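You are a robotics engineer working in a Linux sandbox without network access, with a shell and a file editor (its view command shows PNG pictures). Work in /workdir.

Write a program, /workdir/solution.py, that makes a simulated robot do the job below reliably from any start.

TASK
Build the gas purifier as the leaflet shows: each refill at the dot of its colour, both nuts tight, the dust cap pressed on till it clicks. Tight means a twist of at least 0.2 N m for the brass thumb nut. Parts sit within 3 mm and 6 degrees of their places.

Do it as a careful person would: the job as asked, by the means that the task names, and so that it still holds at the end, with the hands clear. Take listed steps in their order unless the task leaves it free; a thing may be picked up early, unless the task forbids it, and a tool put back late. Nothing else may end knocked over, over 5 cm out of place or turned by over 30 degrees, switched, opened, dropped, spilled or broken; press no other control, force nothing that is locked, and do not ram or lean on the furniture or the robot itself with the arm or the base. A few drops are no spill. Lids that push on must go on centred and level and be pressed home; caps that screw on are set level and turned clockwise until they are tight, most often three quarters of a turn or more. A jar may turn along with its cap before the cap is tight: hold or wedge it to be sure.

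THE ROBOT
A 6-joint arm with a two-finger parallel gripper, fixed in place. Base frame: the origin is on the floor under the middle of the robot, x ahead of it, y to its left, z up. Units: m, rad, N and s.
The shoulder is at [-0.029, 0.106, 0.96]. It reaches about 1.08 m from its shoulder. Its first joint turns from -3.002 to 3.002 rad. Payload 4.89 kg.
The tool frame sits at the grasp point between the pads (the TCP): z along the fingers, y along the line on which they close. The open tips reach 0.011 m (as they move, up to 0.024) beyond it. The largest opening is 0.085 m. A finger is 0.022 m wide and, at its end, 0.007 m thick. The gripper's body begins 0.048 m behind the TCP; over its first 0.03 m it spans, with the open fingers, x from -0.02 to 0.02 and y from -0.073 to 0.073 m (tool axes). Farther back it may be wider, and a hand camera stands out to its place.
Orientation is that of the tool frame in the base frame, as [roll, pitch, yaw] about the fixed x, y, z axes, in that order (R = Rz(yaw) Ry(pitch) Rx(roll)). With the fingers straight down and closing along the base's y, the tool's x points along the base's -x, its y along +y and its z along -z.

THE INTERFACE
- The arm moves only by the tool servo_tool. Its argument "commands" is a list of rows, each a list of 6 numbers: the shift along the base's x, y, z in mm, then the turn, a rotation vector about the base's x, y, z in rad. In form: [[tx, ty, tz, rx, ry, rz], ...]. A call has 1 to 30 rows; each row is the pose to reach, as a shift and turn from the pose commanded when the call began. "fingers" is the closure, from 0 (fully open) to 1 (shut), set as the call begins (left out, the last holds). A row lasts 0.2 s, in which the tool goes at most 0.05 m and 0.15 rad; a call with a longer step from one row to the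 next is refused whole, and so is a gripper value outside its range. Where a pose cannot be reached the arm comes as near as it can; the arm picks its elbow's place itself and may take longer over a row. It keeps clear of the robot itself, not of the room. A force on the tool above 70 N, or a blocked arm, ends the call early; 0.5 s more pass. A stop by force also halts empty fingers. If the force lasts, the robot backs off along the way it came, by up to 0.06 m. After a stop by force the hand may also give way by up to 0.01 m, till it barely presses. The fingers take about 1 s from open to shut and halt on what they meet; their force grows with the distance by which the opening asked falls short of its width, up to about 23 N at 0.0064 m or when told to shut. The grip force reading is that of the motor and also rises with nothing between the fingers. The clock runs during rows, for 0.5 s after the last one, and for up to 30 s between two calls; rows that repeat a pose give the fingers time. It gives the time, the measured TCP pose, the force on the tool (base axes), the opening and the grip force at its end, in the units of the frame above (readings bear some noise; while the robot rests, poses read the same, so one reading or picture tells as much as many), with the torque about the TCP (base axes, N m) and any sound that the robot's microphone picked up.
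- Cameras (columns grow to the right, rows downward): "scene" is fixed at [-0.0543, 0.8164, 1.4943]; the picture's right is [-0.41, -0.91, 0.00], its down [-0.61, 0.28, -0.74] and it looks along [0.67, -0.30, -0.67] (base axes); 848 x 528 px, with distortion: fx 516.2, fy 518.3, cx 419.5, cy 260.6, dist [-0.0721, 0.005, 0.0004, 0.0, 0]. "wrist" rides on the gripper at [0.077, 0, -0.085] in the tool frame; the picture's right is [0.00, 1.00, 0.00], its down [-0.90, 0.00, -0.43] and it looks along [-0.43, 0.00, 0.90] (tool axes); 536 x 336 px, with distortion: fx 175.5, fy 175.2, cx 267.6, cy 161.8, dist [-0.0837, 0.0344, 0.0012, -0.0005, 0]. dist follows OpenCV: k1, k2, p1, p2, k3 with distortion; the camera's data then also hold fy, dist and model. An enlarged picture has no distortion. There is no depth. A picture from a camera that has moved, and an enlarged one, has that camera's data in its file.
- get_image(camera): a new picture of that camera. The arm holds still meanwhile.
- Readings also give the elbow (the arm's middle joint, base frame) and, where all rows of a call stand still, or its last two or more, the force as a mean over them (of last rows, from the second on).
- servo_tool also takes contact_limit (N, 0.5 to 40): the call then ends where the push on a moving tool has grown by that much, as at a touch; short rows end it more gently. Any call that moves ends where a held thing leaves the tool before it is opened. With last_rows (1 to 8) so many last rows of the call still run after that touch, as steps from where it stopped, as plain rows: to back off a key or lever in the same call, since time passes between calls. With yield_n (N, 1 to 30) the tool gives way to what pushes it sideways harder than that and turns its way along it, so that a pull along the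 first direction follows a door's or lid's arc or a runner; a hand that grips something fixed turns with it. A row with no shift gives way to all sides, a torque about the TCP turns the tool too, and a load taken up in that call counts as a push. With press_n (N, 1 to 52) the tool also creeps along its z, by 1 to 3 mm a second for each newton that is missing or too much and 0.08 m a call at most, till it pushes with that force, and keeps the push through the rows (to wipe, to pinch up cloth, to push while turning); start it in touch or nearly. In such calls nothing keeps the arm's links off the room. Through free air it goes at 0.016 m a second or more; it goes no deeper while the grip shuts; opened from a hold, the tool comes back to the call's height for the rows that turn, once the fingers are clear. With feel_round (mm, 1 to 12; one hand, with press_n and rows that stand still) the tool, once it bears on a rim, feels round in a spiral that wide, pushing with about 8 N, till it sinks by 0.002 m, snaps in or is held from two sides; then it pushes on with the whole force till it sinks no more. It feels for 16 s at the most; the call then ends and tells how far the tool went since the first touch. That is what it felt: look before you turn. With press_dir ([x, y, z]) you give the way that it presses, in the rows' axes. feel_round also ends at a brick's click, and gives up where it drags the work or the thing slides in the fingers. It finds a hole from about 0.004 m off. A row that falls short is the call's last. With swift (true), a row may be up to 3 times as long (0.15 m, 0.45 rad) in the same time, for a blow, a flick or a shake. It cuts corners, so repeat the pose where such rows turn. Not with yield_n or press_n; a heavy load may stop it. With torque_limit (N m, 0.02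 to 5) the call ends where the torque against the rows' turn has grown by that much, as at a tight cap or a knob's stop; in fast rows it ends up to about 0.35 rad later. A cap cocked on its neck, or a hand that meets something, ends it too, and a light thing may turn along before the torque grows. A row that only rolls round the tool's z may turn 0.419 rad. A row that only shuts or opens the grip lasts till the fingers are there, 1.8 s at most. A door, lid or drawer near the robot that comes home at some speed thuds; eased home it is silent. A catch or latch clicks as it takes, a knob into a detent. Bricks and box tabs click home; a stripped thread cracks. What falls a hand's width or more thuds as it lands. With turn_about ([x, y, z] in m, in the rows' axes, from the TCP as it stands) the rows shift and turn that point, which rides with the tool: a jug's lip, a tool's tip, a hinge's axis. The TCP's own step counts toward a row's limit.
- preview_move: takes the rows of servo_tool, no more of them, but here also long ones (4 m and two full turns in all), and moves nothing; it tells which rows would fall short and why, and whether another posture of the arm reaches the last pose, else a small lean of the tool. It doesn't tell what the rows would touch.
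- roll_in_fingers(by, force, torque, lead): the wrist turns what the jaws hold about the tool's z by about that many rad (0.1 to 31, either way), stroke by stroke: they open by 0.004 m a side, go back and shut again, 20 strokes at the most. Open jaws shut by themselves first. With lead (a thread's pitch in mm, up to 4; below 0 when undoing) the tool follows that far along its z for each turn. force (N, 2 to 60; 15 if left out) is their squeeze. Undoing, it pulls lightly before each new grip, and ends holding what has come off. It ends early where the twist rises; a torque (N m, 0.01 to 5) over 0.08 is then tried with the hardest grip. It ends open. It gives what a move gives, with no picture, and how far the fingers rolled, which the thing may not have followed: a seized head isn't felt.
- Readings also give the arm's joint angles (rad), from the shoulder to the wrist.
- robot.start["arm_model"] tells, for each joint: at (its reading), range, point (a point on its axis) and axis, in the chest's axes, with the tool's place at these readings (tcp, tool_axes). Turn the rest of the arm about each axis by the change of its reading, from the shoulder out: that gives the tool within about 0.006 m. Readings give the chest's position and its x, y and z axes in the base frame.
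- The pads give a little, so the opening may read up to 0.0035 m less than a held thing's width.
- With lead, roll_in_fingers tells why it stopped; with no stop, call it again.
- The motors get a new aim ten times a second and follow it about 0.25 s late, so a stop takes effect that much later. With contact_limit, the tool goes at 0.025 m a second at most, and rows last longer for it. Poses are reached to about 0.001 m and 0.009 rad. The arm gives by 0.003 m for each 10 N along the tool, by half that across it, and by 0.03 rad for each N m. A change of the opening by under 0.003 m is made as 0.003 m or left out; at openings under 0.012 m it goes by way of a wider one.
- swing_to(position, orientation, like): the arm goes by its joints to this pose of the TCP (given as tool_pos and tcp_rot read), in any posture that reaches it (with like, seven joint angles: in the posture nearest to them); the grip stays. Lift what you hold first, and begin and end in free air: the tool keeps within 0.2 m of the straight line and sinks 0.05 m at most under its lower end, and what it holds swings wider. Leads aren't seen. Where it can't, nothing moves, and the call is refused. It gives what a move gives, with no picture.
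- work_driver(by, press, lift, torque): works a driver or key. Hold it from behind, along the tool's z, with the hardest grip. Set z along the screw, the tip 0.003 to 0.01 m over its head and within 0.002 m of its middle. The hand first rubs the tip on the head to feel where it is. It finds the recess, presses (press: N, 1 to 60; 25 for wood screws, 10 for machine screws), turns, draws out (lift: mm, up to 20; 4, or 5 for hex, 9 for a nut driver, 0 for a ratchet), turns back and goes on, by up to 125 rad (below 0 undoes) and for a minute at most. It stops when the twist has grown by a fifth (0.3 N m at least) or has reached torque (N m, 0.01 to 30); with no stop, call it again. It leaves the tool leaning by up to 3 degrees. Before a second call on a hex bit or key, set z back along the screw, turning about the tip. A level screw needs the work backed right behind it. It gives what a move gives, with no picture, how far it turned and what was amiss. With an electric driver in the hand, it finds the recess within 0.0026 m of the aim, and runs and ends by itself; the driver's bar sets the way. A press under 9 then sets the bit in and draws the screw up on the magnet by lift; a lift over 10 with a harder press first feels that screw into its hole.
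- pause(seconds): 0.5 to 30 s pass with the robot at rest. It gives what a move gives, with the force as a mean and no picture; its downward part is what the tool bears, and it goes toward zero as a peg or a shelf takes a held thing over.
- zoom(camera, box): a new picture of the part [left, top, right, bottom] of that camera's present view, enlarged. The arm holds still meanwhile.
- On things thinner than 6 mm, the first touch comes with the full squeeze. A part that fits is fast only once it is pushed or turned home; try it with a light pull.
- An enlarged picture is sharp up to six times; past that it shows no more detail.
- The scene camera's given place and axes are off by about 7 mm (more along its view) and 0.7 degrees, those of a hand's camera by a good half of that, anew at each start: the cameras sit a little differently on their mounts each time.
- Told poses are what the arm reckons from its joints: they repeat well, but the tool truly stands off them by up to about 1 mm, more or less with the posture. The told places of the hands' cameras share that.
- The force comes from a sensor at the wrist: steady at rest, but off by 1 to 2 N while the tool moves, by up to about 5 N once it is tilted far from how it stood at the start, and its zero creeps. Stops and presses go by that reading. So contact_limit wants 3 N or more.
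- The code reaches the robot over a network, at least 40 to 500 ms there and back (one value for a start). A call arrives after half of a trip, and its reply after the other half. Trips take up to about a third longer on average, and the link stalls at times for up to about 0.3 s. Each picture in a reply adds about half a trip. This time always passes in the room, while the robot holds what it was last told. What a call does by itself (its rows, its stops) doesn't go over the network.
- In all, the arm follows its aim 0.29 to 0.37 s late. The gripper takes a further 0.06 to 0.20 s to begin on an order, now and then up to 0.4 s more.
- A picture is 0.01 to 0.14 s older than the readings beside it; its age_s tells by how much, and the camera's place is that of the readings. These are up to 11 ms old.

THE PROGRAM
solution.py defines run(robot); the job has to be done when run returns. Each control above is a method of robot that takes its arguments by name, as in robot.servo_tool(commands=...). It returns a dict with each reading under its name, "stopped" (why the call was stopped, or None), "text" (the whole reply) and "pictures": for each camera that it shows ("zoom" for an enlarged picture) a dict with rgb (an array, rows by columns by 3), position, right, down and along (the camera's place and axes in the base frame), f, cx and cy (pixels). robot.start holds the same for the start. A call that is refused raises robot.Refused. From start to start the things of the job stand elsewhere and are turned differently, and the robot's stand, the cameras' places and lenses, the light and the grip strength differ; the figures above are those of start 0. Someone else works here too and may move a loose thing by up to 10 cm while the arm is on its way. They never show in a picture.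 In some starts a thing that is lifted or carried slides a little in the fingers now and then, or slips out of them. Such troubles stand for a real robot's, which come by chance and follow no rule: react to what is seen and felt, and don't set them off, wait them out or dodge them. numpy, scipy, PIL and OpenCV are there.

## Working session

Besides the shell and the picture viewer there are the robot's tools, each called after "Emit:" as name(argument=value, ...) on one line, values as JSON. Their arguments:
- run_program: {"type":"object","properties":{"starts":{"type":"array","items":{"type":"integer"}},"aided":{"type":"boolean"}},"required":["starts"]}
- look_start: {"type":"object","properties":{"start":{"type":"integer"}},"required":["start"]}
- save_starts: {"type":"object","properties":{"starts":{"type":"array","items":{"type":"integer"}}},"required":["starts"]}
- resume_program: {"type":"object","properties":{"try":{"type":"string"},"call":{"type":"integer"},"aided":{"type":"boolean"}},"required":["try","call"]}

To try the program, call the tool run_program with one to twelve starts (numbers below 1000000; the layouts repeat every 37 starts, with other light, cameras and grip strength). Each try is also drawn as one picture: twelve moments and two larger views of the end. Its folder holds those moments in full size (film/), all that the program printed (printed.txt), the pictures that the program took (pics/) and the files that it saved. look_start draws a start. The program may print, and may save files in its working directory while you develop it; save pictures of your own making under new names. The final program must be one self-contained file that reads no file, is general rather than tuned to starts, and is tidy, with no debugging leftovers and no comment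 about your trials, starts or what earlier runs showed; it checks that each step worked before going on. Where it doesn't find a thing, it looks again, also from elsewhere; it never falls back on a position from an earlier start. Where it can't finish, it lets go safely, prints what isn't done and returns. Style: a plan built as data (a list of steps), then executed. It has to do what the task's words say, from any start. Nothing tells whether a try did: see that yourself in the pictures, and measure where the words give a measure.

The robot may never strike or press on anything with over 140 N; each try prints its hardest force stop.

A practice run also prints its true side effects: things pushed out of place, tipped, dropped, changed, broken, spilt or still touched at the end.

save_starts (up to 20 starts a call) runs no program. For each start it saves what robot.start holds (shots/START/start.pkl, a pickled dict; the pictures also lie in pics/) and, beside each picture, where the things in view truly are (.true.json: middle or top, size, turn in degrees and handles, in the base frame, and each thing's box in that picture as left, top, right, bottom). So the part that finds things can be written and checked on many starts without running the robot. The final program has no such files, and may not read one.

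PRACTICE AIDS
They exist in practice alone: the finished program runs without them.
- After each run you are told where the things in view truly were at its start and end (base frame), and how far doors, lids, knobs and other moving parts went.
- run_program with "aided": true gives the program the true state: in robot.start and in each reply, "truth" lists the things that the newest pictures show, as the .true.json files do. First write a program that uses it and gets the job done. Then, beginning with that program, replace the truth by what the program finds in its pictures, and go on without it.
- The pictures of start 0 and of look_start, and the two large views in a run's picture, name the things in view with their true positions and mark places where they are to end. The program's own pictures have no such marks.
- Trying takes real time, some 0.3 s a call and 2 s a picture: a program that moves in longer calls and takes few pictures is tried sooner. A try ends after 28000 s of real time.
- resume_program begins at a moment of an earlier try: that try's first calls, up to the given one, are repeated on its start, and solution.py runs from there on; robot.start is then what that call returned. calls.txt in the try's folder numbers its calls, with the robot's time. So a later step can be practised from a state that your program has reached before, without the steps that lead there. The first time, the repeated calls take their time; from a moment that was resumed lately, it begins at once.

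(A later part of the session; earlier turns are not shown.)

View /workdir/v/a.png

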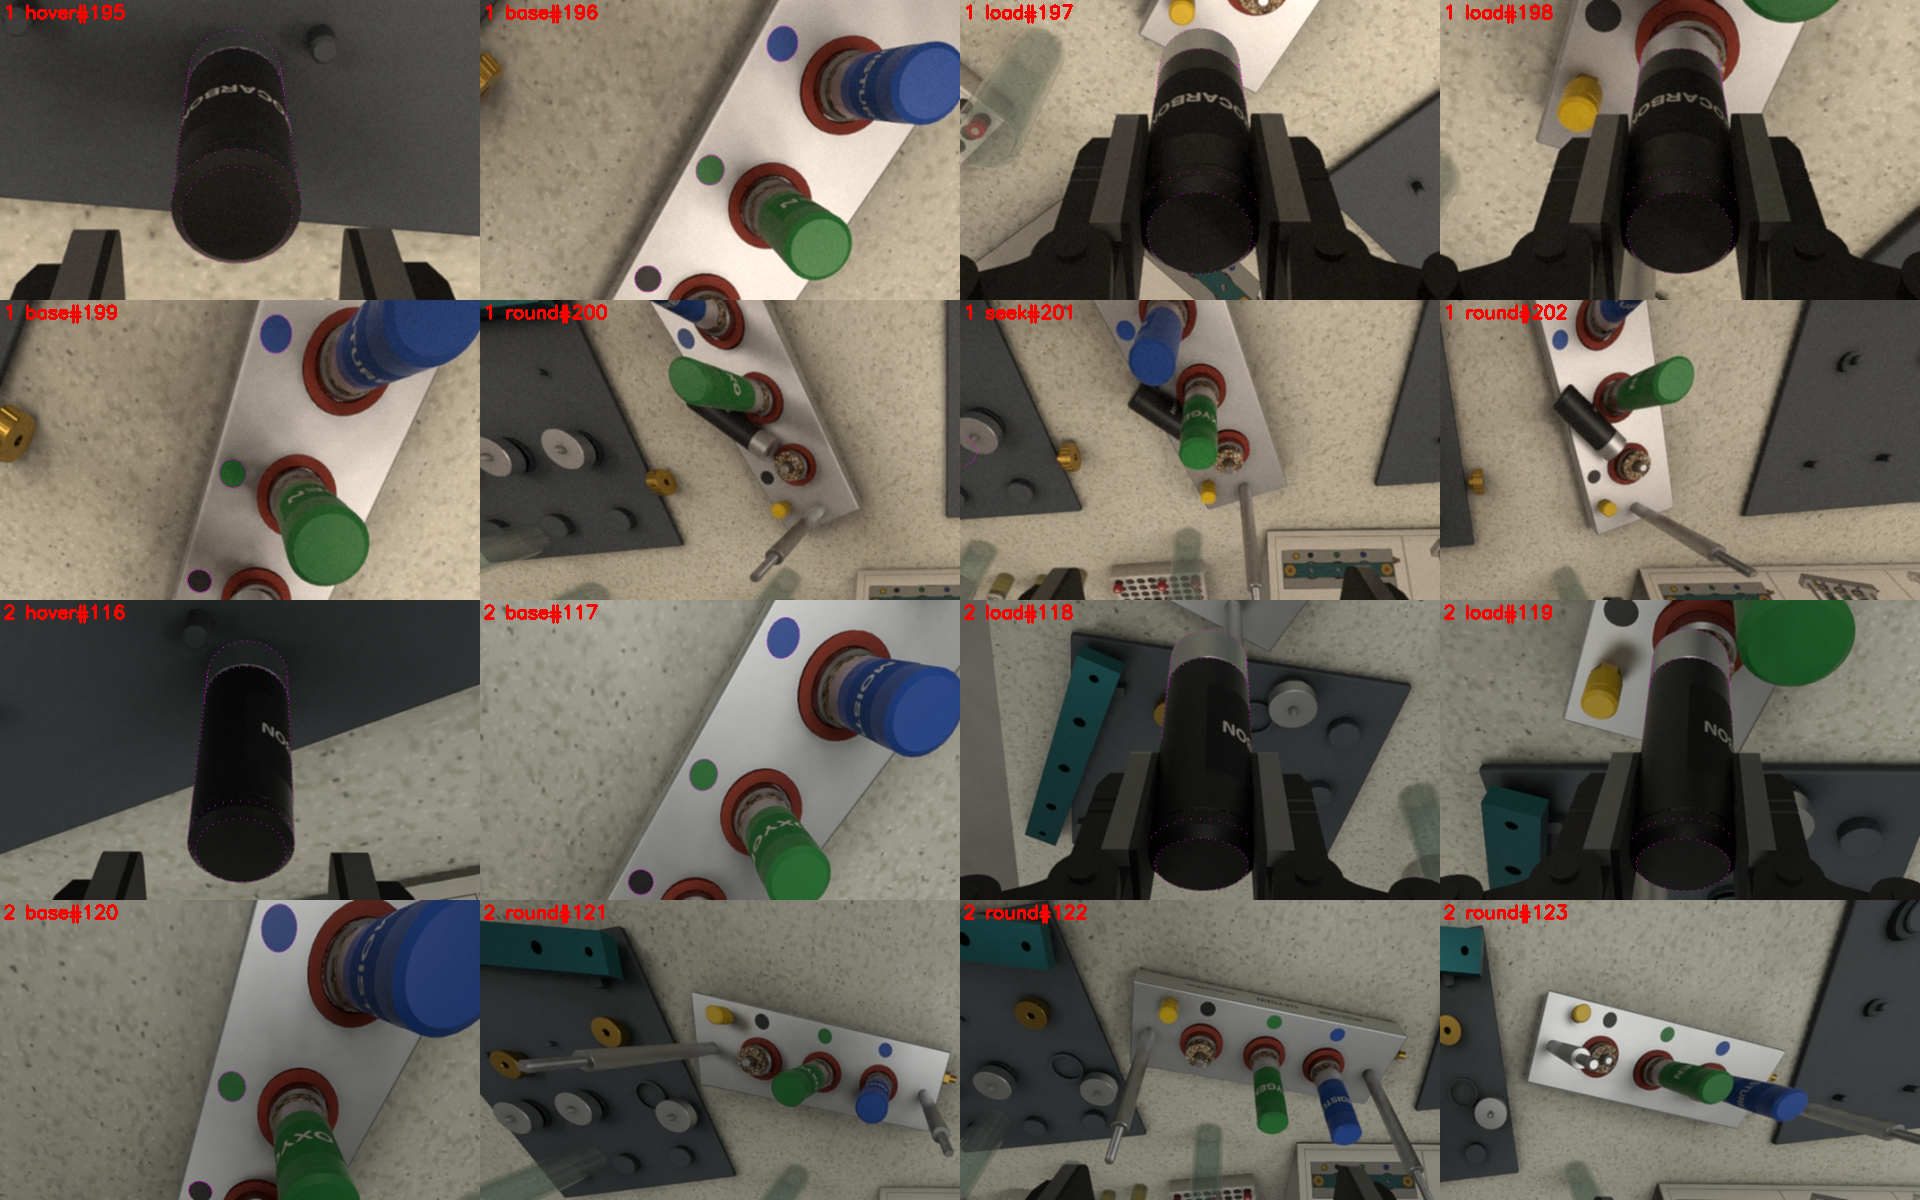

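```bash
cd /workdir; wc -l src/*; ls runs | tail -20
```

```text
   194 src/10_geometry.py
   157 src/20_things.py
   162 src/30_arm.py
   124 src/40_views.py
   118 src/45_fitting.py
   229 src/50_planning.py
    99 src/55_depth.py
    34 src/60_finding.py
   152 src/62_search.py
   212 src/65_scout.py
   172 src/70_handler.py
   238 src/75_builder.py
    23 src/80_plan.py
    66 src/dev_aided.py
    34 src/dev_ckpt.py
    39 src/dev_collect.py
    22 src/dev_log.py
    19 src/dev_run.py
    37 src/dev_survey.py
    17 src/dev_x.py
    45 src/explore_lib.py
  2193 total
035_start1
035_start2
035_start4
035_start7
036_start1
036_start2
036_start4
036_start7
037_start1
037_start12
037_start2
037_start7
038_start16
038_start2
038_start4
038_start7
039_start16
039_start2
039_start4
039_start7
```

```bash
cd /workdir; cat src/70_handler.py
```

```text
# ---------------------------------------------------------------------------------------------
# Taking parts up and setting them down
# ---------------------------------------------------------------------------------------------

PERCH = 15.5 * MM           # how high over the bench top a ring lies on its holder


class Handler(Scout):
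    """Takes loose parts up, keeps track of them in the fingers, and sets them down."""

    def __init__(self, robot):
        super().__init__(robot)
        self.first_grip = None

    def touch_down(self, tool, force=4, pace=2.5 * MM):
        """Moves toward the pose till something resists; returns how far short of it the hand has stayed."""
        stopped = self.arm.move(tool, shift=pace, contact_limit=force)
        if stopped and "left the tool" in stopped:
            raise Trouble(stopped)
        return norm((tool - self.arm.tool)[:3, 3]) if stopped else 0.0

    def back_off(self, distance=45 * MM):
        self.arm.move(self.arm.tool @ frame(-distance * Z), shift=15 * MM)

    def hover(self, part, tool, opening):
        """Brings the open fingers before that pose and looks at the part; returns the change in the part's pose."""
        kind = part.kind
        depth = min(fingertip(opening) - apply(inverse(tool), part.corners)[:, 2].min(), 30 * MM)
        self.travel(tool @ frame(-(depth + 20 * MM) * Z), opening)
        view, seen = self.wrist.shoot(padded(part.corners, 10 * MM)), Thing(kind, part.pose)
        swivel = 0 if kind.round and abs(part.pose[2, 2]) > 0.99 else 0.03
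        freedom = Freedom(seen, (3 * MM, 3 * MM, 0.5 * MM, 0, 0, swivel), seen.middle)
        share = fit([view], [seen], [freedom], 3 * MM, [thing for thing in self.bench.things if thing is not part])
        log("hover", share, rate(seen, [view]), (seen.middle - part.middle) / MM, view=view, things=[seen])
        if share < 0.3 or rate(seen, [view]) < 0.2:
            raise Trouble(f"the {kind.name} is not where it was seen")
        change, part.pose = seen.pose @ inverse(part.pose), seen.pose
        self.go(change @ tool @ frame(-(depth + 3 * MM) * Z), rest=0)
        return change

    def pick(self, part, carry):
        kind = part.kind
        taken = self.hover(part, carry.taken @ carry.grip, open_width(kind)) @ carry.taken
        short = self.touch_down(taken @ carry.grip, 4, 4 * MM)
        log("down", short / MM)
        if short > 4 * MM + part.middle[2] - apply(taken, kind.middle)[2]:
            raise Trouble(f"the fingers met something on their way to the {kind.name}")
        if short:
            self.arm.move(shifted(self.arm.tool, (fingertip(kind.hold.width * MM) - fingertip(open_width(kind))) * Z))
        self.arm.set_fingers(0)
        log("grip", self.arm.opening / MM, self.arm.reply["grasp_force"], self.arm.force)
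        if not -2 < self.arm.opening / MM - kind.hold.width < kind.hold.give + 2:
            raise Trouble(f"the fingers did not close on the {kind.name}")
        self.take_hold(part, taken)
        self.go(shifted(self.arm.tool, 20 * MM * Z), shift=8 * MM, rest=0)
        if not self.holding():
            raise Trouble(f"the {kind.name} has not come up")

    def take_hold(self, part, pose):
        """Notes the grip; the shutting pads have set the part square between them."""
        local = Thing(part.kind, inverse(self.arm.tool) @ pose)
        axis = local.pose[:3, :3] @ part.kind.axis
        local.pose = shifted(turned(local.pose, swing(axis, unit(axis * [1, 0, 1])), local.middle), -local.middle * Y)
        self.load = part
        self.grip = self.first_grip = inverse(local.pose)

    def on_holder(self, part):
        """Whether it is a ring that sits on its holder, whose lip fills its bore."""
        return (part.kind is RING and abs(part.pose[2, 2]) > np.cos(5 * DEG)
                and abs(part.corners[:, 2].min() - self.bench.top - PERCH) < 4 * MM)

    def unseat(self, ring):
        """Tips a ring up on the lip of its holder and pushes it off, onto a free part of the board."""
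        bench, opening, grip = self.bench, open_width(RING), top_grip(RING, higher=-4)
        around = bench.obstacles(ring)
        bench.holders = np.r_[bench.holders, ring.middle - RING.middle + HOLDER.skin]
        obstacles = bench.obstacles(ring)
        standing = KDTree(obstacles.data[obstacles.data[:, 2] > bench.top + BOARD])

        def awkwardness(tool):
            """The cost of pushing the ring along the tool's -y, and of taking it up there."""
            spot = ring.middle - 40 * MM * tool[:3, 1] - 7 * MM * Z
            there = shifted(tool, spot - ring.middle + 4 * MM * Z)
            room = max(bench.room(turned(there, turn(angle * DEG * Z), spot), opening, obstacles) for angle in (65, 90, 115))
            return (min(bench.strain(shifted(tool, 4 * MM * Z - 46 * MM * tool[:3, 1]), opening, around, 0.1), 40) / 3
                    + 10 * (1 - max(room, 0) / AMPLE) ** 2 + 500 * max(22 * MM - standing.query(spot)[0], 0)
                    + max(215 - np.sum(norm(bench.boards - spot) < 50 * MM), 0) / 7)

        pose, _ = bench.easiest(ring, spins(RING, ring.pose), grip, obstacles, liking=awkwardness)
        if pose is None:
            raise Trouble("there is no room to grip the seal ring")
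        pose = self.hover(ring, pose @ grip, opening) @ pose
        tool = pose @ grip
        high = tool[:3, 1]
        self.touch_down(tool, 5, 6 * MM)
        self.arm.set_fingers(36 * MM)
        tipped = turned(self.arm.tool, turn(10 * DEG * cross(high, Z)), ring.middle - 17 * MM * high)
        self.arm.move(shifted(tipped, -1 * MM * high), shifted(tipped, -6.5 * MM * high), shift=3 * MM)
        self.arm.set_fingers(opening)
        over = frame(ring.middle + (3.3 * MM + fingertip(opening)) * Z, tool[:3, :3])
        self.arm.move(shifted(over, -3 * MM * high))
        self.arm.move(shifted(over, -46 * MM * high), shift=22 * MM)
        self.go(shifted(self.arm.tool, 30 * MM * Z))
        ring.pose = shifted(ring.pose, -36 * MM * high - 7 * MM * Z)

    def holding(self):
        return bool(self.load) and self.arm.opening > (self.load.kind.hold.width - 4) * MM

    def measure_load(self):
        """Finds how the part sits in the fingers, where it may have slid or swung; tells whether it is seen."""
        if not self.holding():
            raise Trouble(f"the {self.load.kind.name} has slipped out")
        kind, tool = self.load.kind, self.arm.tool
        if kind is RING:        # it need only drop round the spigot
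            return True
        taken, axes = Thing(kind, tool @ inverse(self.first_grip)), tool[:3, :3]
        view = self.wrist.shoot(padded(np.r_[taken.corners, taken.corners - 10 * MM * Z], 5 * MM))
        pads = apply(tool, (fingertip(self.arm.opening) - 5 * MM) * Z)

        def attempt(slide, angle):
            part = Thing(kind, shifted(turned(taken.pose, turn(angle * axes[:, 1]), pads), -slide * Z))
            shifts = (0.7 * MM, 0.7 * MM, 2 * MM) if slide else (1.5 * MM, 0.7 * MM, 0.5 * MM)
            turns = (0.005, 0.04 if angle else 0.01, 0.005)
            share = fit([view], [part], [Freedom(part, shifts + turns, pads, axes, axes)], 2 * MM)
            return share - 0.03 * bool(slide) - 3 * slide - 0.4 * abs(angle), part.pose

        tries = [attempt(slide * MM, 0) for slide in range(0, 16, 3)]
        if max(share for share, _ in tries) < 0.45:
            tries += [attempt(slide * MM, angle * DEG) for slide in (0, 4, 8) for angle in (5, -5, 10, -10, 17, -17)]
        share, pose = max(tries, key=lambda pair: pair[0])
        log("load", share, np.array([t[0] for t in tries[:6]]), (Thing(kind, pose).middle - taken.middle) @ axes / MM, turn_vector(pose[:3, :3] @ taken.pose[:3, :3].T) @ axes / DEG, self.arm.opening / MM, view=view, things=[Thing(kind, pose)])
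        if share > 0.25:
            self.grip = inverse(pose) @ tool
        return share > 0.25

    def let_go(self):
        part, self.load = self.load, None
        part.pose = self.arm.tool @ inverse(self.grip)
        self.arm.set_fingers(open_width(part.kind))
        self.back_off()
        self.bench.put_first(part)
        return part

    def set_down(self, place):
        """Leaves the held part in that pose, lowering it till it touches."""
        self.travel(shifted(place, 30 * MM * Z) @ self.grip)
        self.measure_load()
        self.go(shifted(place, 12 * MM * Z) @ self.grip, shift=10 * MM)
        short = self.touch_down(shifted(place, -6 * MM * Z) @ self.grip, 3)
        log("set", short / MM)
        self.let_go()

    def empty_hand(self):
        """Sets a part that is still held down on a bare spot, and takes the hand clear; tells whether one has fallen."""
        part = self.load
        if self.holding():
            self.arm.move(shifted(self.arm.tool, 40 * MM * Z), shift=10 * MM)
            obstacles = self.bench.obstacles(part)
            for tilt in 0, 90:
                place, _ = self.bench.easiest(part, self.bench.free_places(part, tilt), self.grip, obstacles)
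                if place is not None:
                    self.set_down(place)
                    return False
            self.touch_down(shifted(self.arm.tool, (self.bench.top - self.arm.tool[2, 3]) * Z), 3, 5 * MM)
            self.let_go()
            return True
        self.load = None
        self.arm.set_fingers(min(self.arm.opening + 2 * PLAY, FULL_OPENING))
        self.back_off()
        return part is not None
```

```bash
cd /workdir; cat src/75_builder.py src/80_plan.py
```

```text
# ---------------------------------------------------------------------------------------------
# Building the parts in
# ---------------------------------------------------------------------------------------------

ATTEMPTS = 7
SEATED = 2.5                # mm that a part may stand over its seat
TWIST = 0.28                # N m on each nut


@dataclass(frozen=True)
class Step:
    """A part, its seat on the base in mm, and the way in which it goes on."""
    title: str
    kind: Kind
    seat: tuple
    entry: float            # the height at which it first meets what it goes on
    action: object


class Builder(Handler):
    """Carries out the steps. Heights are those of a part's underside over the bench top, in mm."""

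    def __init__(self, robot):
        super().__init__(robot)
        self.seat = None        # the held part's pose on the base

    def carry_out(self, step):
        doubts = 0
        for _ in range(ATTEMPTS):
            try:
                self.fetch(step, doubts)
                self.bring(step)
                return step.action(self, step)
            except (Trouble, self.robot.Refused) as trouble:
                print(f"{step.title}: {trouble}")
                log("TROUBLE", trouble)
                doubts = max(doubts + 1, 2 * self.empty_hand())
        raise Trouble(f"{ATTEMPTS} attempts have failed")

    def seats(self, step):
        """The poses in which the part may be let go."""
        height = step.entry if step.kind is RING else step.seat[2]
        return spins(step.kind, self.base.pose @ frame(np.array([*step.seat[:2], height]) * MM))

    def blindness(self, tool):
        """The cost of a hand whose camera stands away from the base's dots."""
        return 1.5 * (1 + tool[:3, 0] @ self.base.pose[:3, 1])

    def fetch(self, step, doubts):
        """Takes a part up in a grip with which it can go on; one that lies badly is first stood on a bare spot."""
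        for _ in range(5):
            part, doubts = self.locate(step.kind, doubts), 0
            if self.on_holder(part):
                self.unseat(part)
                continue
            carry = self.bench.best_carry(part, top_grips(part.kind), self.seats(step), self.blindness)
            log("carry", carry and (carry.cost, round(np.arcsin(carry.grip[0, 2]) / DEG), round(bearing((inverse(self.base.pose) @ carry.left @ carry.grip)[:3, 0]) / DEG)))
            if carry:
                self.seat = inverse(self.base.pose) @ carry.left
                return self.pick(part, carry)
            carry = self.bench.way_round(part)
            log("stage", carry and (carry.cost, round(np.arcsin(carry.grip[0, 2]) / DEG), [round(np.arccos(-(p @ carry.grip)[2, 2]) / DEG) for p in (carry.taken, carry.left)], carry.left[2, 2], np.round(carry.left[:3, 3] / MM)))
            if not carry:
                break
            self.pick(part, carry)
            self.set_down(carry.left)
        self.bench.put_last(part)
        raise Trouble(f"there is no room to grip the {part.kind.name}")

    def hand_at(self, height):
        """The tool's pose with the held part over its seat."""
        return self.base.pose @ shifted(self.seat, (height * MM - self.seat[2, 3]) * Z) @ self.grip

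    def height(self):
        return (inverse(self.base.pose) @ self.arm.tool @ inverse(self.grip))[2, 3] / MM

    def bring(self, step):
        """Carries the part high over its seat, and turns the hand as the base now needs it."""
        high = max(CARRY_HEIGHT / MM, step.entry + 30)
        self.travel(shifted(self.hand_at(high), -40 * MM * self.base.pose[:3, 1]))
        self.follow_base()
        self.measure_load()
        seat, _ = self.bench.easiest(self.load, self.seats(step), self.grip, self.bench.obstacles(self.load),
                                     liking=self.blindness)
        if seat is None:
            raise Trouble("there is no room for the hand at the seat")
        self.seat = inverse(self.base.pose) @ seat
        self.travel(self.hand_at(high))

    def line_up(self, height):
        """Holds the part at that height and right over its seat, by a close look at both."""
        self.go(self.hand_at(height + 8), shift=25 * MM)
        self.measure_load()
        self.see_base()
        self.go(self.hand_at(height), shift=4 * MM)
        log("lined", (inverse(self.base.pose @ frame(self.seat[:3, 3])) @ self.arm.tool @ inverse(self.grip))[:3, 3] / MM)

    def lower(self, height):
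        """Lowers the part toward that height till it bears on something; returns how far over it it has stayed."""
        self.touch_down(shifted(self.arm.tool, (height - 4 - self.height()) * MM * Z))
        log("lower", (inverse(self.base.pose @ frame(self.seat[:3, 3])) @ self.arm.tool @ inverse(self.grip))[:3, 3] / MM, self.arm.force, self.arm.torque)
        return self.height() - height

    def insert(self, step, height):
        """Lowers the part onto what it goes on, down to that height; where it meets a rim, it feels for the hole."""
        for _ in range(3):
            self.line_up(step.entry + 3)
            if self.lower(height) < SEATED:
                return
            self.arm.press(8, feel_round=2.5)
            log("feel", self.arm.reply["text"].split("chest axes")[1][50:])
            if self.lower(height) < SEATED:
                return
        if self.height() > step.entry - 4:
            raise Trouble(f"the {step.kind.name} does not go on")

    def leave(self):
        """Lets the part go on its seat."""
        part = self.let_go()
        part.pose, part.built_in = self.base.pose @ self.seat, True
        return part

    def feel_top(self, part, tool):
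        """How far the part stands over its seat, as the fingertips feel its top from that pose."""
        self.go(shifted(tool, 20 * MM * Z), opening=part.kind.hold.gap * MM, rest=3)
        self.touch_down(shifted(tool, -6 * MM * Z), 4, 4 * MM)
        log("top", (self.arm.tool[2, 3] - tool[2, 3]) / MM, self.arm.force)
        return (self.arm.tool[2, 3] - tool[2, 3]) / MM

    def tamp(self, part, force=8):
        """Feels whether the part sits on its seat, and pushes it down where it stands proud."""
        kind, here = part.kind, self.arm.tool
        gap = kind.hold.gap * MM
        tool = frame(apply(part.pose, kind.hold.top * MM * Z) - fingertip(gap) * here[:3, 2], here[:3, :3])
        tool = shifted(tool, min(11 * MM, kind.hold.width * MM / 2) * np.tan(angle_between(-Z, here[:3, 2])) * Z)
        proud = self.feel_top(part, tool)
        for circling in 1, 2:
            if proud > SEATED:
                self.arm.press(force, 10, circling * MM)
                proud = self.feel_top(part, tool)
        self.go(shifted(tool, 30 * MM * Z))
        if abs(proud) > SEATED + 1:
            part.pose, part.built_in = shifted(part.pose, max(proud, 0) * MM / 2 * Z), False
            raise Trouble(f"the top of the {kind.name} is {proud:+.0f} mm off")

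    def lay_on(self, step):
        self.insert(step, step.seat[2])
        self.tamp(self.leave())

    def press_on(self, step):
        """Presses the cap on till it clicks."""
        clicks = self.arm.clicks
        self.insert(step, step.entry - 2)
        for force, options in (14, {}), (19, {}), (19, {"feel_round": 2}):
            if self.arm.clicks == clicks:
                self.arm.press(force, **options)
                log("press", self.height(), self.arm.force)
        if self.arm.clicks == clicks and self.height() > step.entry - 4:
            raise Trouble("the dust cap does not go on")
        part = self.leave()
        if self.arm.clicks == clicks:
            self.tamp(part, 26)

    def see_ring(self, seat):
        """The pose of the ring that lies on the boss, seated or cocked to any side."""
        self.see_base()
        seat = self.base.pose @ seat
        view, middle, best = self.wrist.shoot(padded(apply(seat, RING.corners), 18 * MM)), apply(seat, RING.middle), (0, None)
        for tilt, high in [(0, X), *((22 * DEG, heading(angle * DEG)) for angle in range(0, 360, 45))]:
            pose = turned(seat, turn(tilt * cross(high, Z)), middle)
            ring = Thing(RING, shifted(pose, np.sin(tilt) * (20 * Z - 9 * high) * MM))
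            spread = (3 * MM, 3 * MM, 1 * MM, 0.1, 0.1, 0) if tilt else (0.5 * MM,) * 3 + (0.02, 0.02, 0)
            for _ in range(2):
                share = fit([view], [ring], [Freedom(ring, spread, ring.middle)], 3 * MM if tilt else 1.5 * MM, [self.base])
            best = max(best, (share + rate(ring, [view]), ring), key=lambda pair: pair[0])
        log("ring", best[0], (apply(inverse(seat), best[1].middle) - RING.middle) / MM, np.arccos(best[1].pose[2, 2]) / DEG, bearing(-(inverse(view.tool) @ best[1].pose)[:3, 2]) / DEG, view=view, things=[best[1]])
        if best[0] < 0.9:
            raise Trouble("the seal ring has not landed on its boss")
        return best[1].pose

    def settle(self, ring, seat):
        """Draws a cocked ring to the middle of its boss, and pushes its high side down."""
        seat, obstacles = self.base.pose @ seat, self.bench.obstacles(ring)
        off = (ring.middle - seat[:3, 3]) * [1, 1, 0]
        aside = off * min(1, 7 * MM / norm(off))
        tool = min((pose @ top_grip(RING) for pose in spins(RING, seat)),
                   key=lambda tool: self.blindness(tool) + angle_between(tool[:3, 0], self.arm.tool[:3, 0]) / 2 + sum(
                       self.bench.strain(shifted(tool, by), open_width(RING), obstacles, 0.16) for by in (0 * off, aside)))
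        log("settle", bearing((inverse(seat) @ tool)[:3, 0]) / DEG, [self.bench.room(shifted(tool, by), open_width(RING), obstacles) / MM for by in (0 * off, aside)])
        self.travel(shifted(tool, aside + 30 * MM * Z), open_width(RING))
        self.touch_down(shifted(tool, aside), 4, 5 * MM)
        self.arm.set_fingers(37.5 * MM)
        log("hoop", self.arm.opening / MM, self.arm.reply["grasp_force"], (self.arm.tool - tool)[:3, 3] / MM)
        self.arm.move(shifted(self.arm.tool, (tool - self.arm.tool)[:3, 3] * [1, 1, 0] + 0.7 * MM * unit(off)), shift=2 * MM, contact_limit=3)
        log("drawn", (self.arm.tool - tool)[:3, 3] / MM, self.arm.force)
        self.arm.set_fingers(46 * MM)
        tool = shifted(tool, (fingertip(26 * MM) - fingertip(RING.hold.width * MM) - 0.2 * MM) * Z)
        self.arm.move(shifted(tool, 30 * MM * Z))
        for gap, height in (22, BOSS_TOP - PLATE - 0.5), (30, 5):
            self.arm.set_fingers(gap * MM)
            self.arm.move(shifted(tool, (height - 3) * MM * Z), shift=4 * MM, contact_limit=6)
            log("tamp", gap, (self.arm.tool - tool)[2, 3] / MM - height, self.arm.force)
            if self.arm.tool[2, 3] > tool[2, 3] + (height + 0.5) * MM:
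                self.arm.press(6, 8, 1 * MM)
                log("tamp2", gap, (self.arm.tool - tool)[2, 3] / MM - height, self.arm.force)
            self.arm.move(shifted(tool, 22 * MM * Z))
        self.arm.move(shifted(tool, 50 * MM * Z), opening=open_width(RING))

    def drop_on(self, step):
        """Drops a ring round the spigot, and settles it on the boss till it is seen to lie flat."""
        self.line_up(step.entry)
        ring, seat = self.let_go(), frame(np.array(step.seat) * MM)
        for _ in range(5):
            ring.pose = self.see_ring(seat)
            if ring.pose[2, 2] > np.cos(4 * DEG) and ring.middle[2] < (self.base.pose @ seat)[2, 3] + 5 * MM:
                ring.pose, ring.built_in = self.base.pose @ seat, True
                return
            self.settle(ring, seat)
        raise Trouble("the seal ring does not go down round its boss")

    def screw_on(self, step):
        """Sets a nut on its stud and turns it till it is tight."""
        self.line_up(step.entry + 3)
        self.lower(step.seat[2])
        for _ in range(6):
            self.arm.read(self.robot.roll_in_fingers(by=31, lead=1.0, torque=TWIST))
            log("roll", self.height(), self.arm.reply["stopped"], self.arm.reply["text"].split("chest axes")[1][50:], self.arm.torque)
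            if "twist" in self.arm.reply["text"]:
                break
        self.tamp(self.leave())

    def withdraw(self):
        """Leaves the hand empty and well clear of everything."""
        if self.load:
            self.empty_hand()
        self.arm.move(shifted(self.arm.tool, 0.08 * Z))


# ---------------------------------------------------------------------------------------------
# The plan
# ---------------------------------------------------------------------------------------------

STATIONS = tuple(zip(("blue", "green", "black"), COLUMNS, REFILLS))
PLAN = [
    Step("dust cap on the port", CAP, (*PORT, 31), 42, Builder.press_on),
    *(Step(f"seal ring at the {colour} dot", RING, (x, ROW, 26.5), SPIGOT_TOP + 2, Builder.drop_on)
      for colour, x, _ in STATIONS),
    *(Step(f"frit at the {colour} dot", FRIT, (x, ROW, 40.5), SPIGOT_TOP, Builder.lay_on)
      for colour, x, _ in STATIONS),
    *(Step(f"{refill.name} at its dot", refill, (x, ROW, 49.5), SPIGOT_TOP, Builder.lay_on)
      for _, x, refill in STATIONS),
    *(Step(f"sleeve at the {colour} dot", SLEEVE, (x, ROW, 31.5), 122, Builder.lay_on)
      for colour, x, _ in STATIONS),
    *(Step(f"sleeve head at the {colour} dot", HEAD, (x, ROW, 127), 134, Builder.lay_on)
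      for colour, x, _ in STATIONS),
    Step("clamp bar over the studs", BAR, (0, ROW, 147), STUD_TOP, Builder.lay_on),
    *(Step(f"thumb nut at the {colour} end", NUT, (x, ROW, 159), STUD_TOP, Builder.screw_on)
      for colour, x in (("blue", -108), ("black", 108))),
]
```

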